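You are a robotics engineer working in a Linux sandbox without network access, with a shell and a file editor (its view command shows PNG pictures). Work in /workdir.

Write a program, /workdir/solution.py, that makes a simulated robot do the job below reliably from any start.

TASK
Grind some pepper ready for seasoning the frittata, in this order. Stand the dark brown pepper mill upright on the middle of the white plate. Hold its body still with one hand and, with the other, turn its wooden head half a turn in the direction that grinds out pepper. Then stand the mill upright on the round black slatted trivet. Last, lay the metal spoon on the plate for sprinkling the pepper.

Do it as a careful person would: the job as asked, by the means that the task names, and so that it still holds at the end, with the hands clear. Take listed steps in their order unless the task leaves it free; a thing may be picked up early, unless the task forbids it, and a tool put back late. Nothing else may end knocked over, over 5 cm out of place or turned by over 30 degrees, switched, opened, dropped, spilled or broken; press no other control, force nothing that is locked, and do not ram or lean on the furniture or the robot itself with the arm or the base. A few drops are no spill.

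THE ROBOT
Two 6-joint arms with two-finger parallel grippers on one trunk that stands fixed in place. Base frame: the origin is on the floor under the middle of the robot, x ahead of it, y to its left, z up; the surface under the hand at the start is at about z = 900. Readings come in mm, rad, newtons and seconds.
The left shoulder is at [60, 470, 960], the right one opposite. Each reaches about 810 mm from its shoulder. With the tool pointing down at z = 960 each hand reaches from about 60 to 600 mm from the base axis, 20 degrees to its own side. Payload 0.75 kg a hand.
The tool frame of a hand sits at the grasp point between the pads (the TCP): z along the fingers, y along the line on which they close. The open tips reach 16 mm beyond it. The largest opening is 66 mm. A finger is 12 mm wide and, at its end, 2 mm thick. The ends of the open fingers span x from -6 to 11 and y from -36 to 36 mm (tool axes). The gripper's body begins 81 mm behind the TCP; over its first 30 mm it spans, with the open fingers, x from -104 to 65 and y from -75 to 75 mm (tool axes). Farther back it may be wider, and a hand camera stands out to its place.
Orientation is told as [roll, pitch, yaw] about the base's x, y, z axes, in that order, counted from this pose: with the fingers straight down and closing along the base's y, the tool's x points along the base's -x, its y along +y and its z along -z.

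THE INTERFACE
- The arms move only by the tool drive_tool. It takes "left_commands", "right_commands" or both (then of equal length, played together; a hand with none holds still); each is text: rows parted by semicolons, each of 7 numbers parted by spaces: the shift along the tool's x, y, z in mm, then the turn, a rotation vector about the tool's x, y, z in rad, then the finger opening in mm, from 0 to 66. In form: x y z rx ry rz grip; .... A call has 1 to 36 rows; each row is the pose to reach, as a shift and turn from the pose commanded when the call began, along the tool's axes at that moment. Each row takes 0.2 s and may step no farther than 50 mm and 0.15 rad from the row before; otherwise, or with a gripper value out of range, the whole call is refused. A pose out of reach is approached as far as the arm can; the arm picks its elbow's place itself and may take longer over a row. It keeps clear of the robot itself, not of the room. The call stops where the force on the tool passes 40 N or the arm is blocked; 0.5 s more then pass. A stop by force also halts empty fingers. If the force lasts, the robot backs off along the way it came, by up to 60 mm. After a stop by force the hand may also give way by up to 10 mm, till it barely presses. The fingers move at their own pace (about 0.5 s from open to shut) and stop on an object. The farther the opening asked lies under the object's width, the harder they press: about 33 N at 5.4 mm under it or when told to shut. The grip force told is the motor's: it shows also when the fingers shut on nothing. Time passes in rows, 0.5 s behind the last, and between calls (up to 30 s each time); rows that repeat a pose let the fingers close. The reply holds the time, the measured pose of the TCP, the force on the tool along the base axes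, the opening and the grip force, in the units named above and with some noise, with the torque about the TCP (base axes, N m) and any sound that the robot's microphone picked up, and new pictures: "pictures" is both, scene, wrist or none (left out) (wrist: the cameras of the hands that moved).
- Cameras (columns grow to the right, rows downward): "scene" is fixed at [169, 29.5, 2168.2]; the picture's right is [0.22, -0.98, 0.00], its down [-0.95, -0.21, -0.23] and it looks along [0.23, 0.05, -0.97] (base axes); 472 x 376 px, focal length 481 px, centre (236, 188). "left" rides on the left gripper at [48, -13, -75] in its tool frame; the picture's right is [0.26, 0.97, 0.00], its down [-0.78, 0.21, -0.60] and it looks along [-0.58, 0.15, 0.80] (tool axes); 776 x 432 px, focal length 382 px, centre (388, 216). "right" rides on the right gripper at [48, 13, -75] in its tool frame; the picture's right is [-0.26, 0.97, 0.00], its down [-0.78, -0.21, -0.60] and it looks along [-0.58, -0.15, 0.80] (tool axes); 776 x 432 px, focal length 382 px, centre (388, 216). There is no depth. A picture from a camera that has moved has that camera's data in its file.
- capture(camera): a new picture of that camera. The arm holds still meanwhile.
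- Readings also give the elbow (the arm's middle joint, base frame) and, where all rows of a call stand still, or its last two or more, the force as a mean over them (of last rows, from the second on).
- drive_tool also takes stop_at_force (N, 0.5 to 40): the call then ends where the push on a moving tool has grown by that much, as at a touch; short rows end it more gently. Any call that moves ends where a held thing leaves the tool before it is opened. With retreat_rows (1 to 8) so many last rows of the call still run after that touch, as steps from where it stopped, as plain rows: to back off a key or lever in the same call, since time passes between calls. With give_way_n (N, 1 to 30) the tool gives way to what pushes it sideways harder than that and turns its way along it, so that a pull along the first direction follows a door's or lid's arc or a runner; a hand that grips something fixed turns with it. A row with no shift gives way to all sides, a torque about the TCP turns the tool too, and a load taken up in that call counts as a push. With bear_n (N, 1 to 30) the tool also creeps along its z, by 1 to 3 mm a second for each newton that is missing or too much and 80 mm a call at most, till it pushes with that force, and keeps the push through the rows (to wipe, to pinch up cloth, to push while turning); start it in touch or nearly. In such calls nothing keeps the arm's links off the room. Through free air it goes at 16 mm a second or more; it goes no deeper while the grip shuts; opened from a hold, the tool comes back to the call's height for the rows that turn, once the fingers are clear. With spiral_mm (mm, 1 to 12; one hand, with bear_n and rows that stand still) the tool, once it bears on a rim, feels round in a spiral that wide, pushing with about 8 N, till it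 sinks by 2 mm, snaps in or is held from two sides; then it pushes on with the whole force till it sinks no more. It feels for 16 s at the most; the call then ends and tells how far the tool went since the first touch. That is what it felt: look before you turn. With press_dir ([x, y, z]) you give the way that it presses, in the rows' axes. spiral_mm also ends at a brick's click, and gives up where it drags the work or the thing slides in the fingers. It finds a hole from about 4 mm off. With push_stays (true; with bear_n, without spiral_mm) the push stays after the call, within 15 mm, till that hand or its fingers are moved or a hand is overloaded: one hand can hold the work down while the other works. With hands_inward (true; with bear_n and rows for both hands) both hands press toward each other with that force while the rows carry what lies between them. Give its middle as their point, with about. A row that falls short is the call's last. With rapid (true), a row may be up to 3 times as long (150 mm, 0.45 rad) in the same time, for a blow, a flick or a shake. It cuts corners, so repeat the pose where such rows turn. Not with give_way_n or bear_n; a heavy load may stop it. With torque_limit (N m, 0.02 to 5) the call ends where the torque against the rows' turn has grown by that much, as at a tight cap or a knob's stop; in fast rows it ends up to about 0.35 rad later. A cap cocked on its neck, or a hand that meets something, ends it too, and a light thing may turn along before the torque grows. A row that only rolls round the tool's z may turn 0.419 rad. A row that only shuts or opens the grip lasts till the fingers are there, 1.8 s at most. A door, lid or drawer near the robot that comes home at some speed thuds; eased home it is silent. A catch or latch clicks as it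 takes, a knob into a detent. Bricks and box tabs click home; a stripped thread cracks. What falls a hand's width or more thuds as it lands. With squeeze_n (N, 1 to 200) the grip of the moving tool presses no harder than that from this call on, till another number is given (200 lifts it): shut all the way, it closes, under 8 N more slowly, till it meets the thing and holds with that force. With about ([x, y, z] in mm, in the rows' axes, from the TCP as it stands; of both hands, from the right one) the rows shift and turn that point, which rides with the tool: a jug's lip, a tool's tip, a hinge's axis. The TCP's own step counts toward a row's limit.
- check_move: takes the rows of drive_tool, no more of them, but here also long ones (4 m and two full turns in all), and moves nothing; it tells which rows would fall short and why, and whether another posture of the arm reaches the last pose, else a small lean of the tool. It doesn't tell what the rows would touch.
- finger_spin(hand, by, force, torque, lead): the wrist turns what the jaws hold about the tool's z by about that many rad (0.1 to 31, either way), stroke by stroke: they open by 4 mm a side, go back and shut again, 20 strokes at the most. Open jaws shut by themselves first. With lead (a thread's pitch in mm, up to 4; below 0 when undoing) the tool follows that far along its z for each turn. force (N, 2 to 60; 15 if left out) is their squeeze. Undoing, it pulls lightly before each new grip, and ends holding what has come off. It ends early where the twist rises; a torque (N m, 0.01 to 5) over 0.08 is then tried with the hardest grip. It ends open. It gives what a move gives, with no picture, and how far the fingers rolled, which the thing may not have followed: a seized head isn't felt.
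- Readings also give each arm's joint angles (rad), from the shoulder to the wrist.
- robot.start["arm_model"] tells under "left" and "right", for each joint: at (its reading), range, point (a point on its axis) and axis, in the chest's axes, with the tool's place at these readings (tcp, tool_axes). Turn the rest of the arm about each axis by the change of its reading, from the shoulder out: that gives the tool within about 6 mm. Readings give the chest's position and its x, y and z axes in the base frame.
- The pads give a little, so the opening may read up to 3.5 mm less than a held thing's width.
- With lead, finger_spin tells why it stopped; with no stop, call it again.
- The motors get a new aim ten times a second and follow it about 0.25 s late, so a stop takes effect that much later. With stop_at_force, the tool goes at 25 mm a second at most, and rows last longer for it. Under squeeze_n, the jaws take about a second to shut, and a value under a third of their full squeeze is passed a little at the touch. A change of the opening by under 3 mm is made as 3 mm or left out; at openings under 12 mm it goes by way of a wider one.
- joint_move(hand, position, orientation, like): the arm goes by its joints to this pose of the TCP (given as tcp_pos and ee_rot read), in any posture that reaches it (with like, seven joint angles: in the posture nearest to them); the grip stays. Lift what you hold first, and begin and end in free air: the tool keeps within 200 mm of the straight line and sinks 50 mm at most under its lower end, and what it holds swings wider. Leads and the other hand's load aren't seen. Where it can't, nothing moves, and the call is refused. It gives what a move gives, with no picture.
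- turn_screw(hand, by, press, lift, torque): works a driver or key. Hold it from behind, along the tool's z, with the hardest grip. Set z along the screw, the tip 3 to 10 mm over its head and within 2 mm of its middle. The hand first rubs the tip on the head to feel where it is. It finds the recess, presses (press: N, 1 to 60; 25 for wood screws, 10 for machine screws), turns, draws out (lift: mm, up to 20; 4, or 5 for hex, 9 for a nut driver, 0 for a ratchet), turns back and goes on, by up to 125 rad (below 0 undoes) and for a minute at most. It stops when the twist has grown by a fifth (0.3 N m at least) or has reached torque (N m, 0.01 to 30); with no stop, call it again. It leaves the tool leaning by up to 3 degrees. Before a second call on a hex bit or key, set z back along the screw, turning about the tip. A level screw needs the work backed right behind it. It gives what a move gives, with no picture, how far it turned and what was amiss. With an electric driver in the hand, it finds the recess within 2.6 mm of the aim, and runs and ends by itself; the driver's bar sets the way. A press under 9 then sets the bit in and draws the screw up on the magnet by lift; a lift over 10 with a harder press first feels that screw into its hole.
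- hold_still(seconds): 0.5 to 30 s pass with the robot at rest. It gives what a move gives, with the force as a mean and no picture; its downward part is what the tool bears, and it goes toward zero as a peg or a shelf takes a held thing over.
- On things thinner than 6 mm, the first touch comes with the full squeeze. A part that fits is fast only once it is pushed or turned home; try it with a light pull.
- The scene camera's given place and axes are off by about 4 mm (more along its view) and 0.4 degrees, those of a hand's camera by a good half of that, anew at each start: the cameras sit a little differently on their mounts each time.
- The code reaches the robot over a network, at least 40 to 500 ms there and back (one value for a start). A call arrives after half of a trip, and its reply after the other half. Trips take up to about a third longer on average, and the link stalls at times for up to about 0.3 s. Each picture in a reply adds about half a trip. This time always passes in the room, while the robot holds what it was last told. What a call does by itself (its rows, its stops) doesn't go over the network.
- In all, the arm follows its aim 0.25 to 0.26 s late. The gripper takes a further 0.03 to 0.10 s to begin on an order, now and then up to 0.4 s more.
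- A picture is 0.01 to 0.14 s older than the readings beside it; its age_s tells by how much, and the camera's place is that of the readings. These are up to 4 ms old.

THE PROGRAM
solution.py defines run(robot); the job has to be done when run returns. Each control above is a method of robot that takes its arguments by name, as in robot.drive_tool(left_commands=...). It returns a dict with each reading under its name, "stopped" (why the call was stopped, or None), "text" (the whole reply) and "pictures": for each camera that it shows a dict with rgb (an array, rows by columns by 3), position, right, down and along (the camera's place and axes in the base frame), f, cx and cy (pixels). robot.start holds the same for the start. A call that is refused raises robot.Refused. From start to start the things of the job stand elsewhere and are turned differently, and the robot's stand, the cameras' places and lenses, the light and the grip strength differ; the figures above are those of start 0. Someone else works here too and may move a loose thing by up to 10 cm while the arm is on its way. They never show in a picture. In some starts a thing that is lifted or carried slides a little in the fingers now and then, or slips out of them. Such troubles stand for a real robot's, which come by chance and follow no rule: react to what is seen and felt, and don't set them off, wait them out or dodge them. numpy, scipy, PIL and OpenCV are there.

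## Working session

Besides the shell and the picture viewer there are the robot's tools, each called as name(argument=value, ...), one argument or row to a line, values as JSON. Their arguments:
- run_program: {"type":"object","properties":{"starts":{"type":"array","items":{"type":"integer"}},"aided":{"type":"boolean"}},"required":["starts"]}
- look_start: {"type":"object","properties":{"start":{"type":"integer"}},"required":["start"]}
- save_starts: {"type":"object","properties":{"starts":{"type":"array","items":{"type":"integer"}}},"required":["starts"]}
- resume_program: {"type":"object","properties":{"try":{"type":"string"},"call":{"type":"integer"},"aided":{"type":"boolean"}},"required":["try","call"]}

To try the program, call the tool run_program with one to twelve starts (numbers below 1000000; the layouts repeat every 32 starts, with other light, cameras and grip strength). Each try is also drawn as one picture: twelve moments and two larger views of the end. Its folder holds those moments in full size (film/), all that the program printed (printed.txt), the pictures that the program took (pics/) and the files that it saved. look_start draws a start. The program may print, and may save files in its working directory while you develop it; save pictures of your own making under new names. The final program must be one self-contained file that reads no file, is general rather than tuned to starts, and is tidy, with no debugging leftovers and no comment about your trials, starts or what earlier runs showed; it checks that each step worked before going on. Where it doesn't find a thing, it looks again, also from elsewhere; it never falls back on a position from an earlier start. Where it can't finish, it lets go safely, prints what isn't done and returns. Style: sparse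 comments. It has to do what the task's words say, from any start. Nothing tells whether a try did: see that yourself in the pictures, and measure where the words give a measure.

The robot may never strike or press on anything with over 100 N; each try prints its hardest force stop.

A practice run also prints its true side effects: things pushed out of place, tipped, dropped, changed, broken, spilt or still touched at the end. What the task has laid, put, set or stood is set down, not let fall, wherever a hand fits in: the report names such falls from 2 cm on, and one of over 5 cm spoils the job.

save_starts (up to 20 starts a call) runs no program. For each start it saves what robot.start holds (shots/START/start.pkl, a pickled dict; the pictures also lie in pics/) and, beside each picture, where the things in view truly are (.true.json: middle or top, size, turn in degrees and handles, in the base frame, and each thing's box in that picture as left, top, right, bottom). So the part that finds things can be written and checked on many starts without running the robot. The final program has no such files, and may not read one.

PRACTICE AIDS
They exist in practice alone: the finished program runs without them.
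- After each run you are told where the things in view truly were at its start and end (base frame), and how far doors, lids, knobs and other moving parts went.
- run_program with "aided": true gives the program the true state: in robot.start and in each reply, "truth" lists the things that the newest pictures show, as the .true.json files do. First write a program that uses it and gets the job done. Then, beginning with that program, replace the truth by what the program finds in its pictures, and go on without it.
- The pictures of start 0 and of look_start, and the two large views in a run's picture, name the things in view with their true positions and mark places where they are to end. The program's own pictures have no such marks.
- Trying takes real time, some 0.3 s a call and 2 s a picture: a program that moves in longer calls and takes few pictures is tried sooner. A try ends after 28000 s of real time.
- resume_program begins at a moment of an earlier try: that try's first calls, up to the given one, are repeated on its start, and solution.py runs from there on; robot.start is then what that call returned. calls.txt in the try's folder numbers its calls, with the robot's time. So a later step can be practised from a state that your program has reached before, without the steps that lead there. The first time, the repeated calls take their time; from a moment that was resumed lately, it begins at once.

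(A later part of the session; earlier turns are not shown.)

View /workdir/view/scenes0.png

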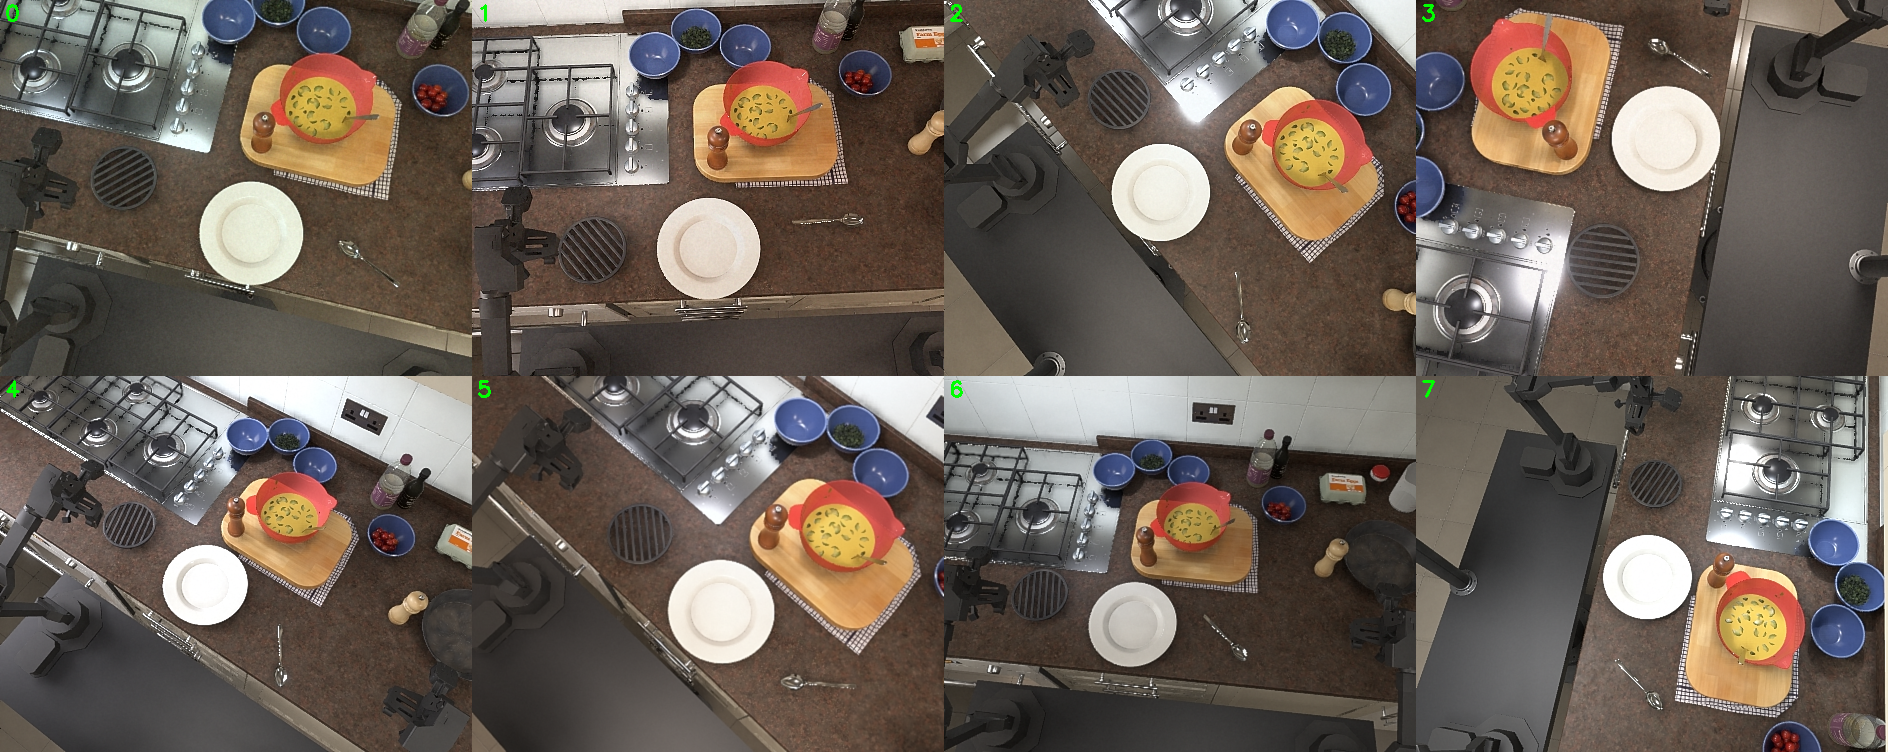

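View /workdir/view/scenes1.png

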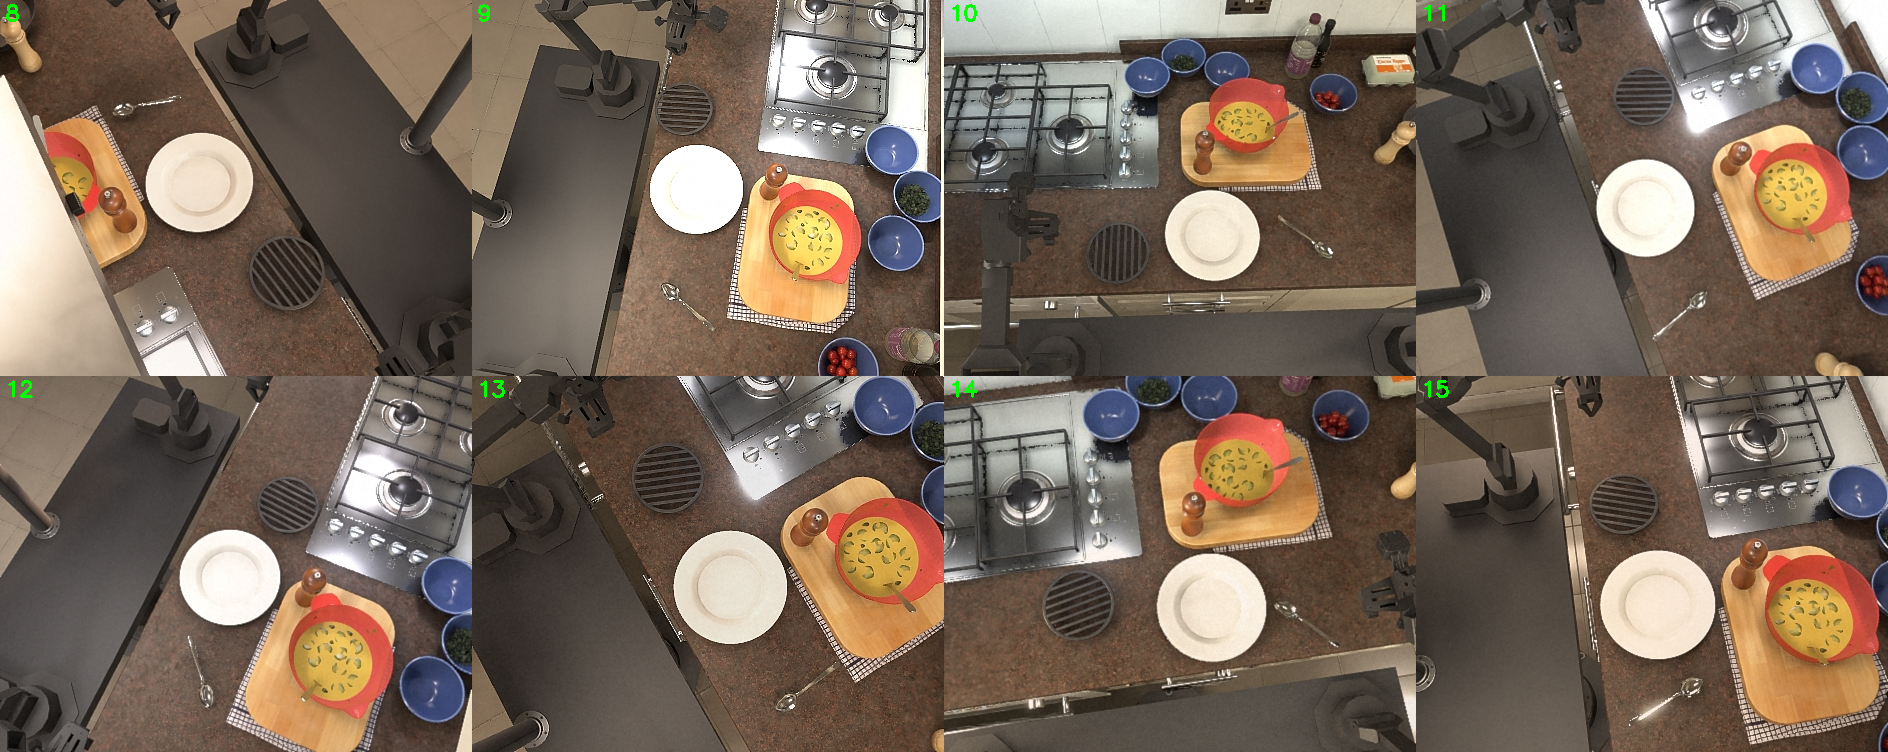

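View /workdir/view/s0.png

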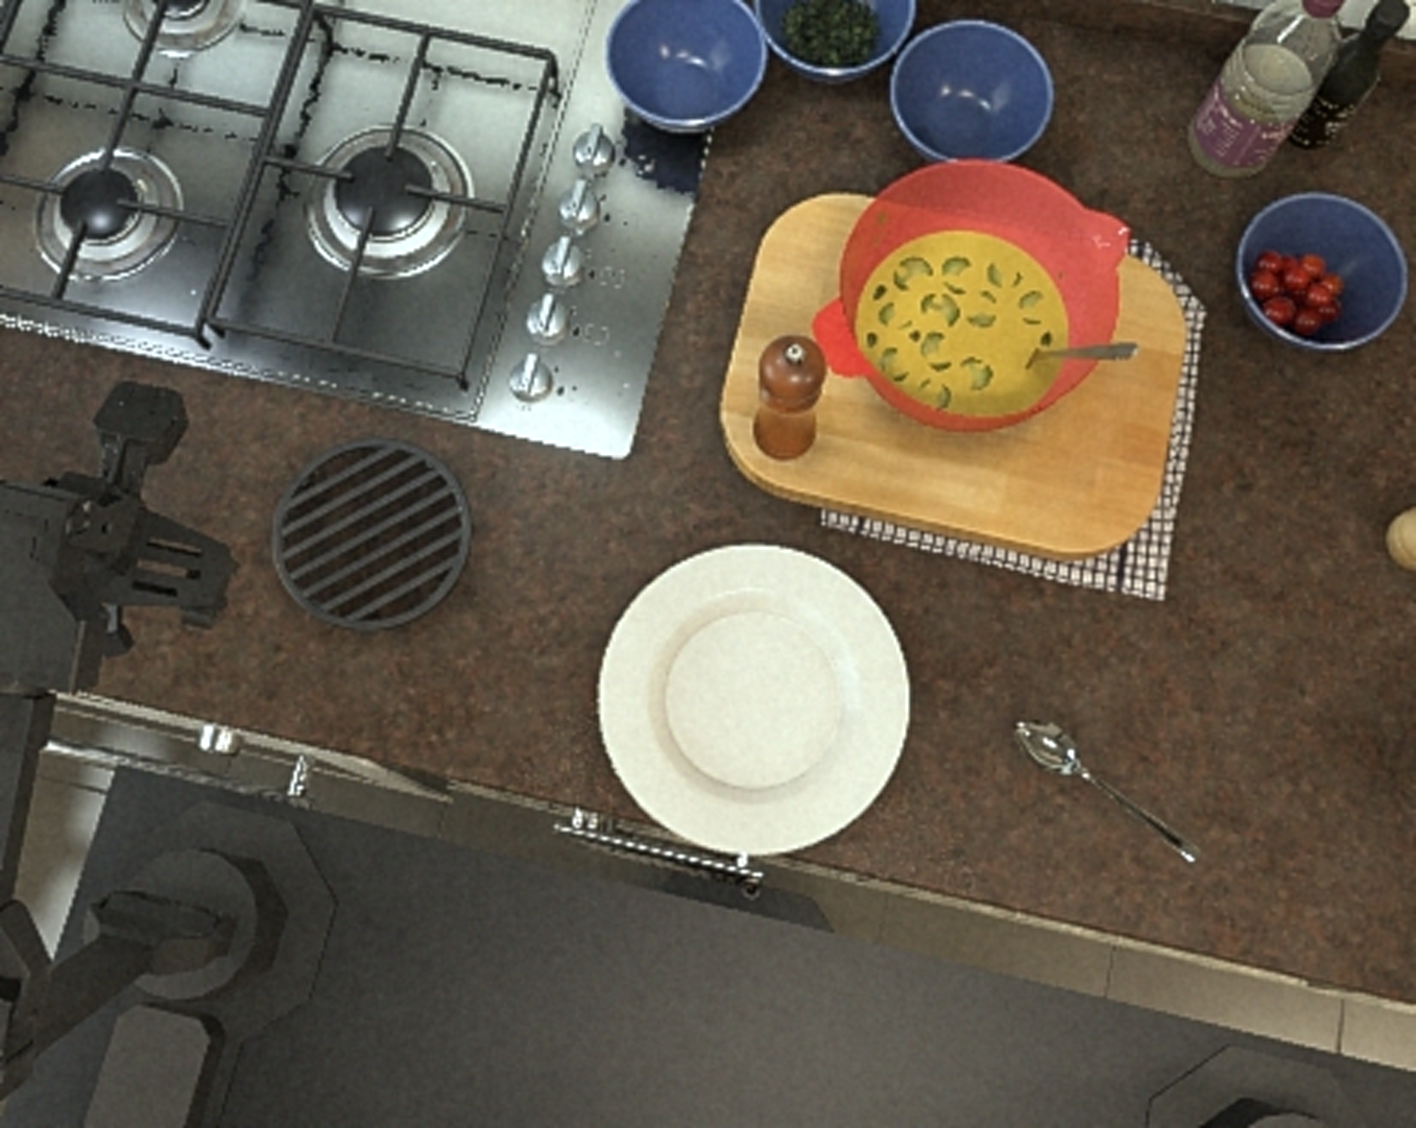

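View /workdir/view/scenes2.png

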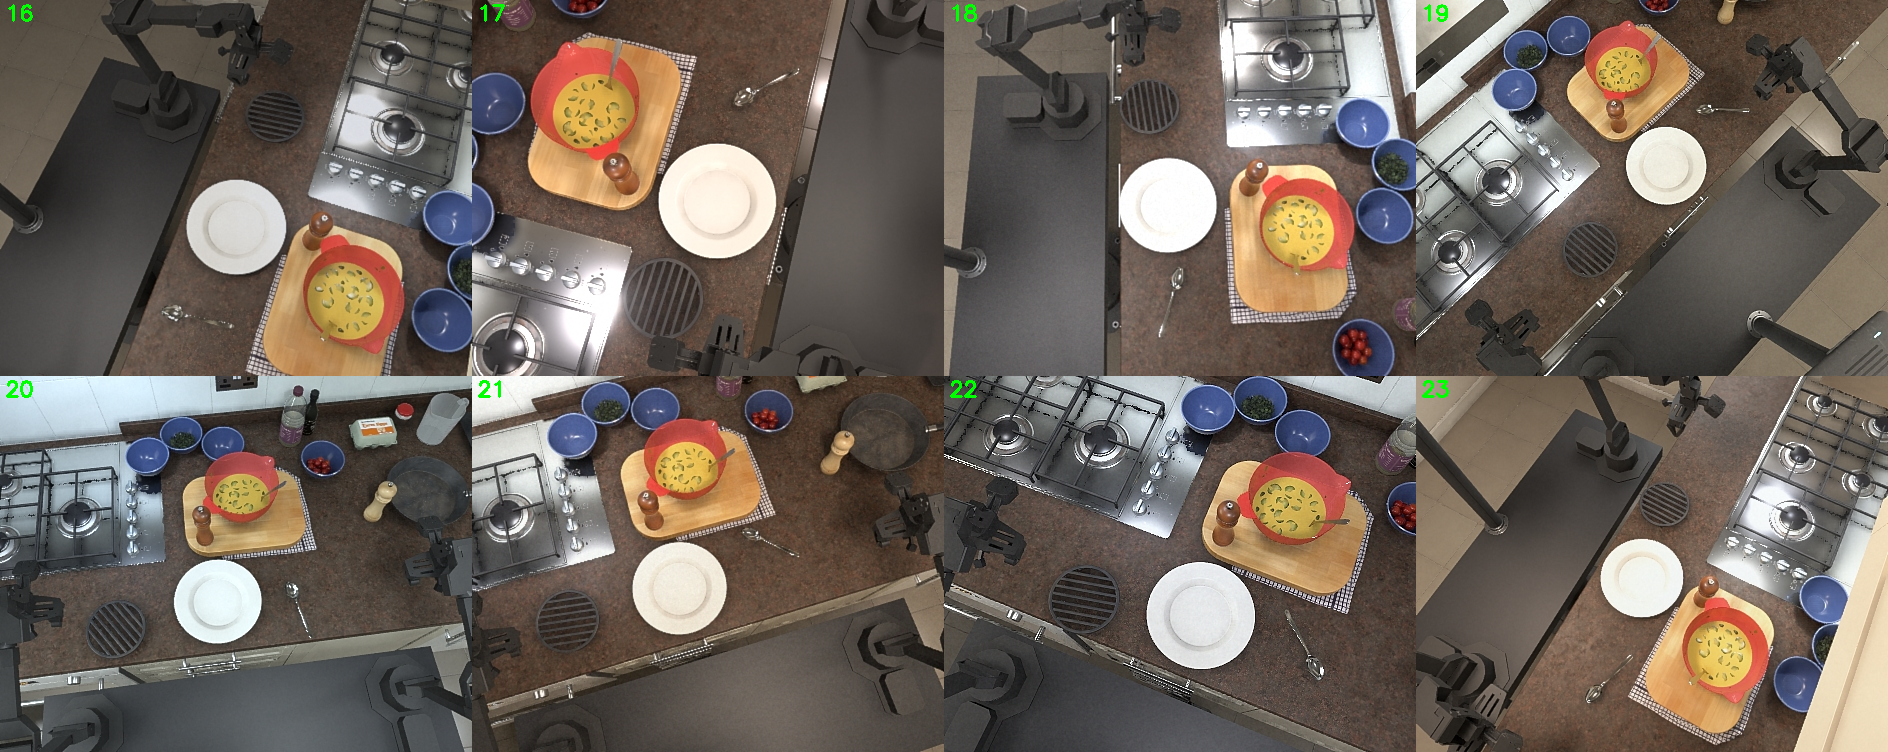

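View /workdir/view/scenes3.png

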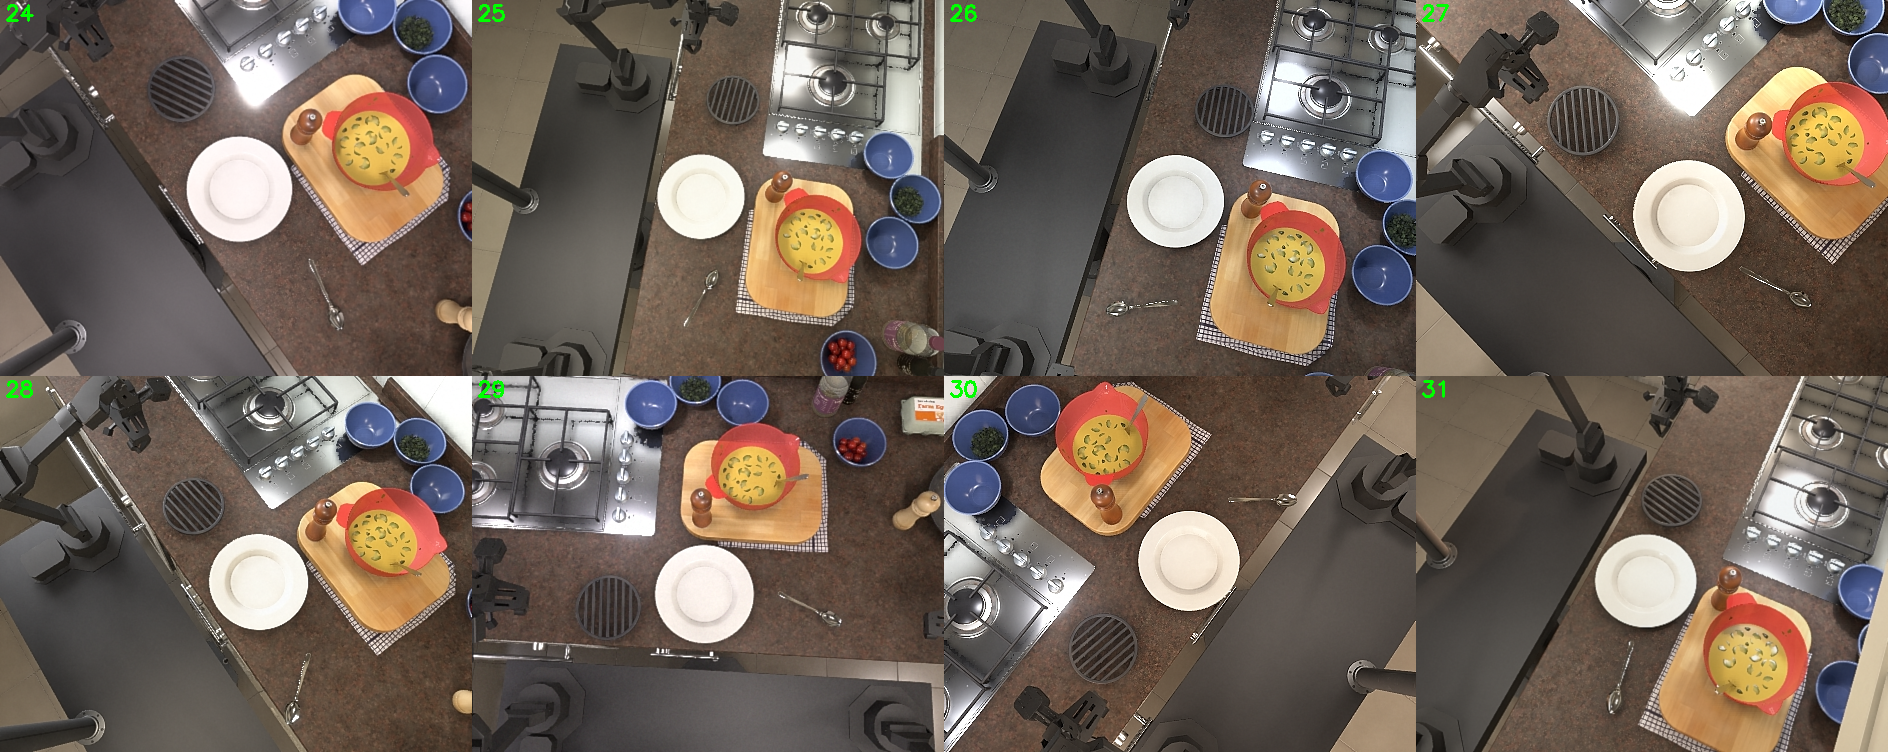

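```bash
cd /workdir; cat > dev/explore1.py <<'E'
import numpy as np, pickle, time
from scipy.spatial.transform import Rotation as Rot
R0=np.diag([-1.,1,-1])
def rot_of(rpy): return Rot.from_euler('xyz',rpy).as_matrix()@R0
def rpy_of(R): return Rot.from_matrix(R@R0).as_euler('xyz')
def side(yaw,pitch):
    return Rot.from_euler('z',yaw).as_matrix()@Rot.from_euler('y',-(np.pi/2-pitch)).as_matrix()@R0
def run(robot):
    log=[]
    def call(name,**k):
        try:
            r=getattr(robot,name)(**k)
        except robot.Refused as e:
            print('REFUSED',name,k,e); return None
        print('==',name,k); print(r['text'] if 'text' in r else r); print([x for x in r if x not in robot.start])
        log.append((name,k,r)); return r
    T={t['name']:t for t in robot.start['truth'] if 'centre' in t}
    m=np.array(T['pepper mill']['centre']); pl=np.array(T['dinner plate']['centre'])
    S=np.array([60,470,960.])
    yaw=np.arctan2(*(m-S)[1::-1])
    call('check_move',left_commands='0 0 50 0 0 0 66; 0 0 900 0 0 0 66')
    call('drive_tool',left_commands='0 0 0 0 0 0 66',pictures='none')
    R=side(yaw,np.radians(45))
    call('joint_move',hand='left',position=list(m+[0,0,20]-R[:,2]*200),orientation=list(rpy_of(R)))
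    call('capture',camera='left')
    R=side(yaw,np.radians(15))
    call('joint_move',hand='left',position=list(m+[0,0,10]-R[:,2]*150),orientation=list(rpy_of(R)))
    call('capture',camera='left')
    call('drive_tool',left_commands='0 0 30 0 0 0 66; 0 0 60 0 0 0 66; 0 0 80 0 0 0 66',pictures='both')
    call('drive_tool',left_commands='0 0 20 0 0 0 66; 0 0 35 0 0 0 66',pictures='wrist')
    pickle.dump(log,open('log.pkl','wb'))
E
cp dev/explore1.py solution.py
```

```text
(no output)
```

run_program(
  starts=[0],
  aided=true,
)

```text
start 0: the program ran to its end; ended at 10 s after 8 calls; force stops 0; side effects: none; picture: runs/003_start0/film.png
truly, at the start (base frame, mm): pepper mill middle [592.0, 68.0, 1001.0], turned -90.0 degrees; dinner plate middle [356.0, 43.0, 912.0], turned 77.0 degrees; pepper mill head middle [592.0, 68.0, 1090.0], turned to 0.0 degrees (shut 0.0, open 360.0); trivet top [425.0, 410.0, 918.0], turned 134.0 degrees; spoon middle [346.0, -273.0, 909.0], turned 67.0 degrees; trivet middle [425.0, 410.0, 909.0], turned 134.0 degrees; salt mill head middle [630.0, -510.0, 1052.0], turned to 0.0 degrees (shut 0.0, open 360.0); oven temperature dial middle [219.0, 530.0, 796.0], turned to 0.0 degrees (shut 0.0, open 260.0); salt mill middle [630.0, -510.0, 963.0], turned -90.0 degrees; back left burner knob middle [598.0, 308.0, 917.0], turned to 0.0 degrees (shut 0.0, open 180.0)
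truly, at the end (base frame, mm): pepper mill middle [592.0, 68.0, 1001.0], turned -90.0 degrees; dinner plate middle [356.0, 43.0, 912.0], turned 77.0 degrees; pepper mill head middle [592.0, 68.0, 1090.0], turned to 0.0 degrees (shut 0.0, open 360.0); trivet top [425.0, 410.0, 918.0], turned 134.0 degrees; spoon middle [346.0, -273.0, 909.0], turned 67.0 degrees; pepper mill nut middle [592.0, 68.0, 1122.0], turned to 0.0 degrees (shut 0.0, open 180.0); courgette slice middle [658.0, -15.0, 984.0], turned 151.0 degrees; courgette slice middle [638.0, -53.0, 984.0], turned -23.0 degrees; courgette slice middle [702.0, -7.0, 984.0], turned -57.0 degrees; courgette slice middle [678.0, -49.0, 984.0], turned 138.0 degrees; courgette slice middle [664.0, -83.0, 984.0], turned 156.0 degrees; courgette slice middle [716.0, -43.0, 984.0], turned -70.0 degrees; red mixing bowl middle [702.0, -62.0, 1005.0], turned -55.0 degrees; courgette slice middle [744.0, -13.0, 984.0], turned 17.0 degrees; wooden chopping board middle [688.0, -70.0, 920.0], turned -91.0 degrees; courgette slice middle [725.0, -79.0, 984.0], turned -36.0 degrees
truly, parts that move: pepper mill head turns from 0 (shut) to 360 (open) degrees: 0 at the start, 0 to 0 on the way, 0 at the end; salt mill head turns from 0 (shut) to 360 (open) degrees: 0 at the start, 0 to 0 on the way, 0 at the end; oven temperature dial turns from 0 (shut) to 260 (open) degrees: 0 at the start, 0 to 0 on the way, 0 at the end; back left burner knob turns from 0 (shut) to 180 (open) degrees: 0 at the start, 0 to 0 on the way, 0 at the end; pepper mill nut turns from 0 (shut) to 180 (open) degrees: 0 at the start, 0 to 0 on the way, 0 at the end; front left burner knob turns from 0 (shut) to 180 (open) degrees: 0 at the start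, 0 to 0 on the way, 0 at the end; top drawer unit drawer slides from 0 (shut) to 475 (open) mm: 0 at the start, 0 to 0 on the way, 0 at the end; back middle burner knob turns from 0 (shut) to 180 (open) degrees: 0 at the start, 0 to 0 on the way, 0 at the end
7.5, -1.3]
left_ft_torque: [0.25, 0.23, -0.06]
left_gripper_width: 65.9
left_gripper_force: 0.1
left_joint angles: [0.648, 0.077, 0.0, 2.072, 0.0, -0.274, 0.0]
left_elbow: [126.1, 420.1, 1254.9]
right_tcp_pos: [300.3, -470.2, 1158.1]
right_ee_rot: [-0.002, 0.009, -0.003]
right_wrist_force: [0.1, 1.9, -1.6]
right_ft_torque: [-0.11, -0.22, -0.03]
right_gripper_width: 65.9
right_gripper_force: 0.0
right_joint angles: [0.0, -0.335, 0.0, 1.585, -0.002, 1.902, 0.002]
right_elbow: [17.1, -470.0, 1262.9]
chest position: [0.0, 0.0, 960.1]
chest axes: [[1.0, 0.0, 0.0], [0.0, 1.0, 0.0], [0.0, 0.0, 1.0]]
[]
== capture {'camera': 'left'}
taken
['taken']
== drive_tool {'left_commands': '0 0 30 0 0 0 66; 0 0 60 0 0 0 66; 0 0 80 0 0 0 66', 'pictures': 'both'}
clock: 8.0
left_tcp_pos: [534.9, 111.3, 1020.0]
left_ee_rot: [0.0, -1.293, -0.644]
left_wrist_force: [-9.9, 8.2, -0.6]
left_ft_torque: [-0.21, -0.33, 0.01]
left_gripper_width: 65.9
left_gripper_force: 0.0
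left_joint angles: [0.648, 0.3, 0.0, 1.81, 0.009, -0.262, -0.007]
left_elbow: [175.9, 382.1, 1228.9]
right_tcp_pos: [300.2, -470.3, 1158.1]
right_ee_rot: [-0.002, 0.009, -0.005]
right_wrist_force: [0.2, 0.8, -0.4]
right_ft_torque: [-0.08, -0.22, -0.04]
right_gripper_width: 65.9
right_gripper_force: 0.1
right_joint angles: [0.0, -0.335, 0.0, 1.585, -0.002, 1.902, 0.002]
right_elbow: [17.1, -470.0, 1262.9]
left joints allow a turn about the tool's z of: [2.967, -3.142]
chest position: [0.0, 0.0, 960.1]
chest axes: [[1.0, 0.0, 0.0], [0.0, 1.0, 0.0], [0.0, 0.0, 1.0]]
["left joints allow a turn about the tool's z of"]
== drive_tool {'left_commands': '0 0 20 0 0 0 66; 0 0 35 0 0 0 66', 'pictures': 'wrist'}
clock: 9.5
left_tcp_pos: [561.9, 90.3, 1009.8]
left_ee_rot: [0.01, -1.293, -0.656]
left_wrist_force: [-12.6, 8.6, 0.4]
left_ft_torque: [-0.27, -0.29, 0.01]
left_gripper_width: 65.9
left_gripper_force: 0.0
left_joint angles: [0.649, 0.414, 0.0, 1.665, 0.014, -0.23, -0.017]
left_elbow: [200.1, 364.0, 1210.9]
right_tcp_pos: [300.2, -470.3, 1158.1]
right_ee_rot: [-0.002, 0.009, -0.005]
right_wrist_force: [-0.4, 1.0, -1.3]
right_ft_torque: [-0.03, -0.2, -0.05]
right_gripper_width: 65.9
right_gripper_force: 0.1
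right_joint angles: [-0.002, -0.335, 0.0, 1.585, -0.002, 1.902, 0.002]
right_elbow: [17.1, -470.0, 1262.9]
left joints allow a turn about the tool's z of: [2.967, -3.142]
chest position: [0.0, 0.0, 960.1]
chest axes: [[1.0, 0.0, 0.0], [0.0, 1.0, 0.0], [0.0, 0.0, 1.0]]
["left joints allow a turn about the tool's z of"]
```

```bash
cd /workdir; ls -R runs/003_start0; cat runs/003_start0/calls.txt; head -60 runs/003_start0/printed.txt | cut -c1-400
```

```text
runs/003_start0:
calls.txt
film
film.png
log.pkl
pics
printed.txt
solution.py

runs/003_start0/film:
00_0s.png
01_0s.png
02_6s.png
03_6s.png
04_6s.png
05_6s.png
06_8s.png
07_8s.png
08_8s.png
09_8s.png
10_10s.png
11_10s.png

runs/003_start0/pics:
000_left.json
000_left.png
000_right.json
000_right.png
000_scene.json
000_scene.png
004_left.json
004_left.png
007_left.json
007_left.png
008_left.json
008_left.png
008_scene.json
008_scene.png
009_left.json
009_left.png
1 0.2 s check_move
2 1.3 s drive_tool
3 3.3 s joint_move
4 3.6 s capture
5 6.2 s joint_move
6 6.5 s capture
7 8.0 s drive_tool
8 9.5 s drive_tool
== check_move {'left_commands': '0 0 50 0 0 0 66; 0 0 900 0 0 0 66'}
left hand would fall short: row 2 (row 2: joint 2 at its end (1 is at the shoulder); short by 251.0 mm and 0.0 rad; no clear posture reaches the last pose from here)
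['left hand would fall short']
== drive_tool {'left_commands': '0 0 0 0 0 0 66', 'pictures': 'none'}
clock: 1.3
left_tcp_pos: [300.5, 469.4, 1158.1]
left_ee_rot: [0.0, 0.007, 0.0]
left_wrist_force: [-1.0, 1.7, -1.3]
left_mean force: [-0.85, 0.91, -2.2]
left_ft_torque: [-0.09, -0.3, -0.06]
left_gripper_width: 65.9
left_gripper_force: 0.1
left_joint angles: [0.002, -0.335, 0.0, 1.583, 0.0, 1.901, 0.002]
left_elbow: [18.0, 470.0, 1263.0]
right_tcp_pos: [300.4, -470.1, 1158.0]
right_ee_rot: [-0.002, 0.007, -0.003]
right_wrist_force: [-0.1, 1.1, -2.1]
right_mean force: [-0.95, 1.34, -2.17]
right_ft_torque: [-0.06, -0.36, -0.05]
right_gripper_width: 65.9
right_gripper_force: 0.1
right_joint angles: [0.0, -0.335, 0.0, 1.585, -0.002, 1.901, 0.003]
right_elbow: [17.1, -470.0, 1262.9]
left joints allow a turn about the tool's z of: [2.967, -2.967]
chest position: [0.0, 0.0, 960.1]
chest axes: [[1.0, 0.0, 0.0], [0.0, 1.0, 0.0], [0.0, 0.0, 1.0]]
['left_mean force', 'right_mean force', "left joints allow a turn about the tool's z of"]
== joint_move {'hand': 'left', 'position': [np.float64(479.1690549076026), np.float64(153.25947354726273), np.float64(1162.4213562373095)], 'orientation': [np.float64(5.551115123125783e-17), np.float64(-0.7853981633974482), np.float64(-0.647100373394704)]}
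clock: 3.3
left_tcp_pos: [478.7, 155.0, 1153.1]
left_ee_rot: [0.005, -0.757, -0.646]
left_wrist_force: [-10.8, 9.1, -6.8]
left_ft_torque: [0.18, 0.3, -0.05]
left_gripper_width: 65.9
left_gripper_force: 0.1
left_joint angles: [0.648, 0.103, 0.0, 1.314, -0.005, 0.969, 0.003]
left_elbow: [132.1, 416.0, 1252.1]
right_tcp_pos: [300.3, -470.2, 1158.1]
right_ee_rot: [-0.002, 0.009, -0.003]
right_wrist_force: [-0.4, 0.4, -1.9]
right_ft_torque: [-0.1, -0.3, -0.05]
right_gripper_width: 65.9
right_gripper_force: 0.1
right_joint angles: [0.0, -0.335, 0.0, 1.585, -0.002, 1.901, 0.003]
right_elbow: [17.1, -470.0, 1262.9]
chest position: [0.0, 0.0, 960.1]
chest axes: [[1.0, 0.0, 0.0], [0.0, 1.0, 0.0], [0.0, 0.0, 1.0]]
[]
== capture {'camera': 'left'}
taken
['taken']
== joint_move {'hand': 'left', 'position': [np.float64(476.40254700308344), np.float64(155.34995508413618), np.float64(1049.8228567653782)], 'orientation': [np.float64(1.6653345369377348e-16), np.float64(-1.3089969389957472), np.float64(-0.647100373394704)]}
clock: 6.2
left_tcp_pos: [478.4, 153.9, 1031.2]
left_ee_rot: [-0.003, -1.269, -0.644]
left_wrist_force: [11.5, -7.5, -1.3]
left_ft_torque: [0.25, 0.23, -0.06]
left_gripper_width: 65.9
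left_gripper_force: 0.1
left_joint angles: [0.648, 0.077, 0.0, 2.072, 0.0, -0.274, 0.0]
```

View /workdir/runs/003_start0/film.png

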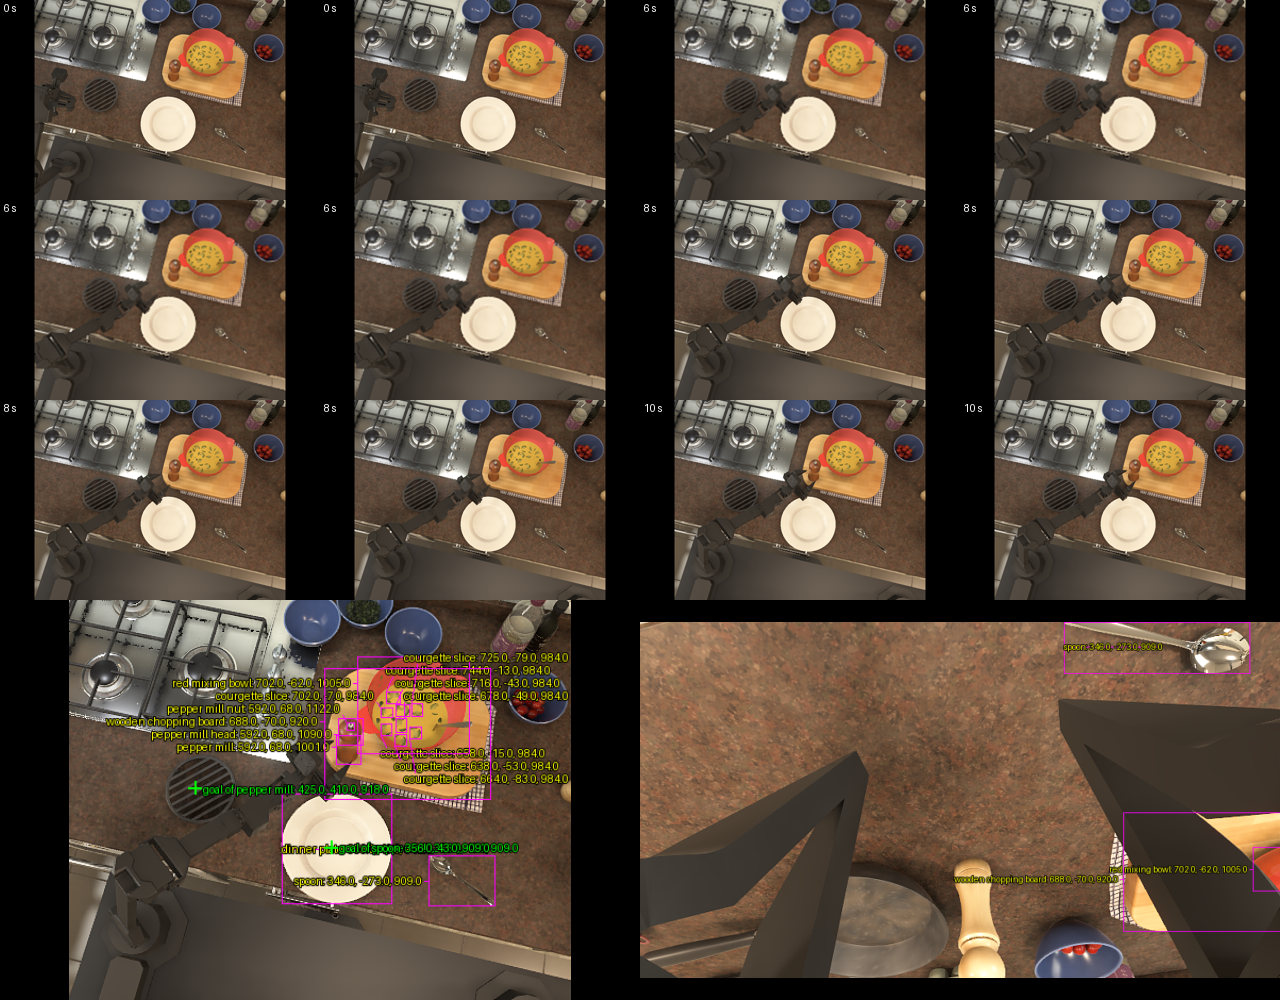

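```bash
cd /workdir; cat > dev/m.py <<'E'
import sys,cv2,numpy as np
# usage: m.py out cols scale [rot] files...
out,cols,sc=sys.argv[1],int(sys.argv[2]),float(sys.argv[3])
fs=sys.argv[4:]; rot=False
if fs[0]=='rot': rot=True; fs=fs[1:]
ims=[]
for f in fs:
    im=cv2.imread(f)
    if rot and 'scene' not in f: im=im[::-1,::-1].copy()
    if im.shape[0]!=432: im=cv2.resize(im,None,fx=432/im.shape[0],fy=432/im.shape[0])
    c=np.zeros((432,776,3),np.uint8); c[:,:min(776,im.shape[1])]=im[:,:776]
    c=cv2.resize(c,None,fx=sc,fy=sc,interpolation=cv2.INTER_AREA)
    cv2.putText(c,'/'.join(f.split('/')[-3::2]),(4,14),0,0.45,(0,255,0),1)
    ims.append(c)
while len(ims)%cols: ims.append(np.zeros_like(ims[0]))
cv2.imwrite(out,np.vstack([np.hstack(ims[i:i+cols]) for i in range(0,len(ims),cols)]))
E
cd runs/003_start0/pics; python3 /workdir/dev/m.py /workdir/view/a.png 2 1 rot 004_left.png 007_left.png 008_left.png 009_left.png; cd ..; python3 -c "
import pickle
l=pickle.load(open('log.pkl','rb'))
print(l[3][2].keys())
for t in l[-1][2]['truth']: print(t)
"
```

```text
dict_keys(['stopped', 'text', 'taken', 'truth', 'pictures'])
{'name': 'pepper mill', 'centre': [592.0, 68.0, 1001.0], 'size': [57.0, 57.0, 126.0], 'yaw': -90.0, 'tilt': 0, 'foot_top_z': [938.0, 1064.0]}
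{'name': 'dinner plate', 'centre': [356.0, 43.0, 912.0], 'size': [270.0, 266.0, 25.0], 'yaw': 77.0, 'tilt': 0, 'foot_top_z': [900.0, 925.0]}
{'name': 'pepper mill head', 'centre': [592.0, 68.0, 1090.0], 'handles': [[592.0, 68.0, 1094.0]], 'moves': 'turns', 'axis': [0.0, 0.0, -1.0], 'pivot': [592.0, 68.0, 1093.0], 'now': 0.0, 'shut_open': [0.0, 360.0]}
{'name': 'trivet', 'top': [425.0, 410.0, 918.0], 'size': [122.0, 122.0], 'yaw': 134.0}
{'name': 'spoon', 'centre': [346.0, -273.0, 909.0], 'size': [189.0, 39.0, 18.0], 'yaw': 67.0, 'tilt': 0, 'foot_top_z': [900.0, 918.0], 'handles': [[336.0, -297.0, 908.0]]}
{'name': 'pepper mill nut', 'centre': [592.0, 68.0, 1122.0], 'handles': [[592.0, 68.0, 1123.0]], 'moves': 'turns', 'axis': [0.0, 0.0, 1.0], 'pivot': [592.0, 68.0, 1122.0], 'now': 0.0, 'shut_open': [0.0, 180.0]}
{'name': 'courgette slice', 'centre': [658.0, -15.0, 984.0], 'size': [30.0, 30.0, 5.0], 'yaw': 151.0, 'tilt': 0, 'foot_top_z': [982.0, 987.0]}
{'name': 'courgette slice', 'centre': [638.0, -53.0, 984.0], 'size': [29.0, 29.0, 5.0], 'yaw': -23.0, 'tilt': 0, 'foot_top_z': [981.0, 987.0]}
{'name': 'courgette slice', 'centre': [702.0, -7.0, 984.0], 'size': [30.0, 30.0, 5.0], 'yaw': -57.0, 'tilt': 0, 'foot_top_z': [982.0, 987.0]}
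{'name': 'courgette slice', 'centre': [678.0, -49.0, 984.0], 'size': [34.0, 34.0, 5.0], 'yaw': 138.0, 'tilt': 0, 'foot_top_z': [982.0, 987.0]}
{'name': 'courgette slice', 'centre': [664.0, -83.0, 984.0], 'size': [32.0, 32.0, 5.0], 'yaw': 156.0, 'tilt': 0, 'foot_top_z': [982.0, 987.0]}
{'name': 'courgette slice', 'centre': [716.0, -43.0, 984.0], 'size': [35.0, 35.0, 5.0], 'yaw': -70.0, 'tilt': 0, 'foot_top_z': [982.0, 987.0]}
{'name': 'red mixing bowl', 'centre': [702.0, -62.0, 1005.0], 'size': [279.0, 226.0, 134.0], 'yaw': -55.0, 'tilt': 0, 'foot_top_z': [938.0, 1072.0]}
{'name': 'courgette slice', 'centre': [744.0, -13.0, 984.0], 'size': [35.0, 35.0, 5.0], 'yaw': 17.0, 'tilt': 0, 'foot_top_z': [982.0, 987.0]}
{'name': 'wooden chopping board', 'centre': [688.0, -70.0, 920.0], 'size': [400.0, 297.0, 36.0], 'yaw': -91.0, 'tilt': 0, 'foot_top_z': [902.0, 938.0]}
{'name': 'courgette slice', 'centre': [725.0, -79.0, 984.0], 'size': [33.0, 33.0, 5.0], 'yaw': -36.0, 'tilt': 0, 'foot_top_z': [981.0, 987.0]}
```

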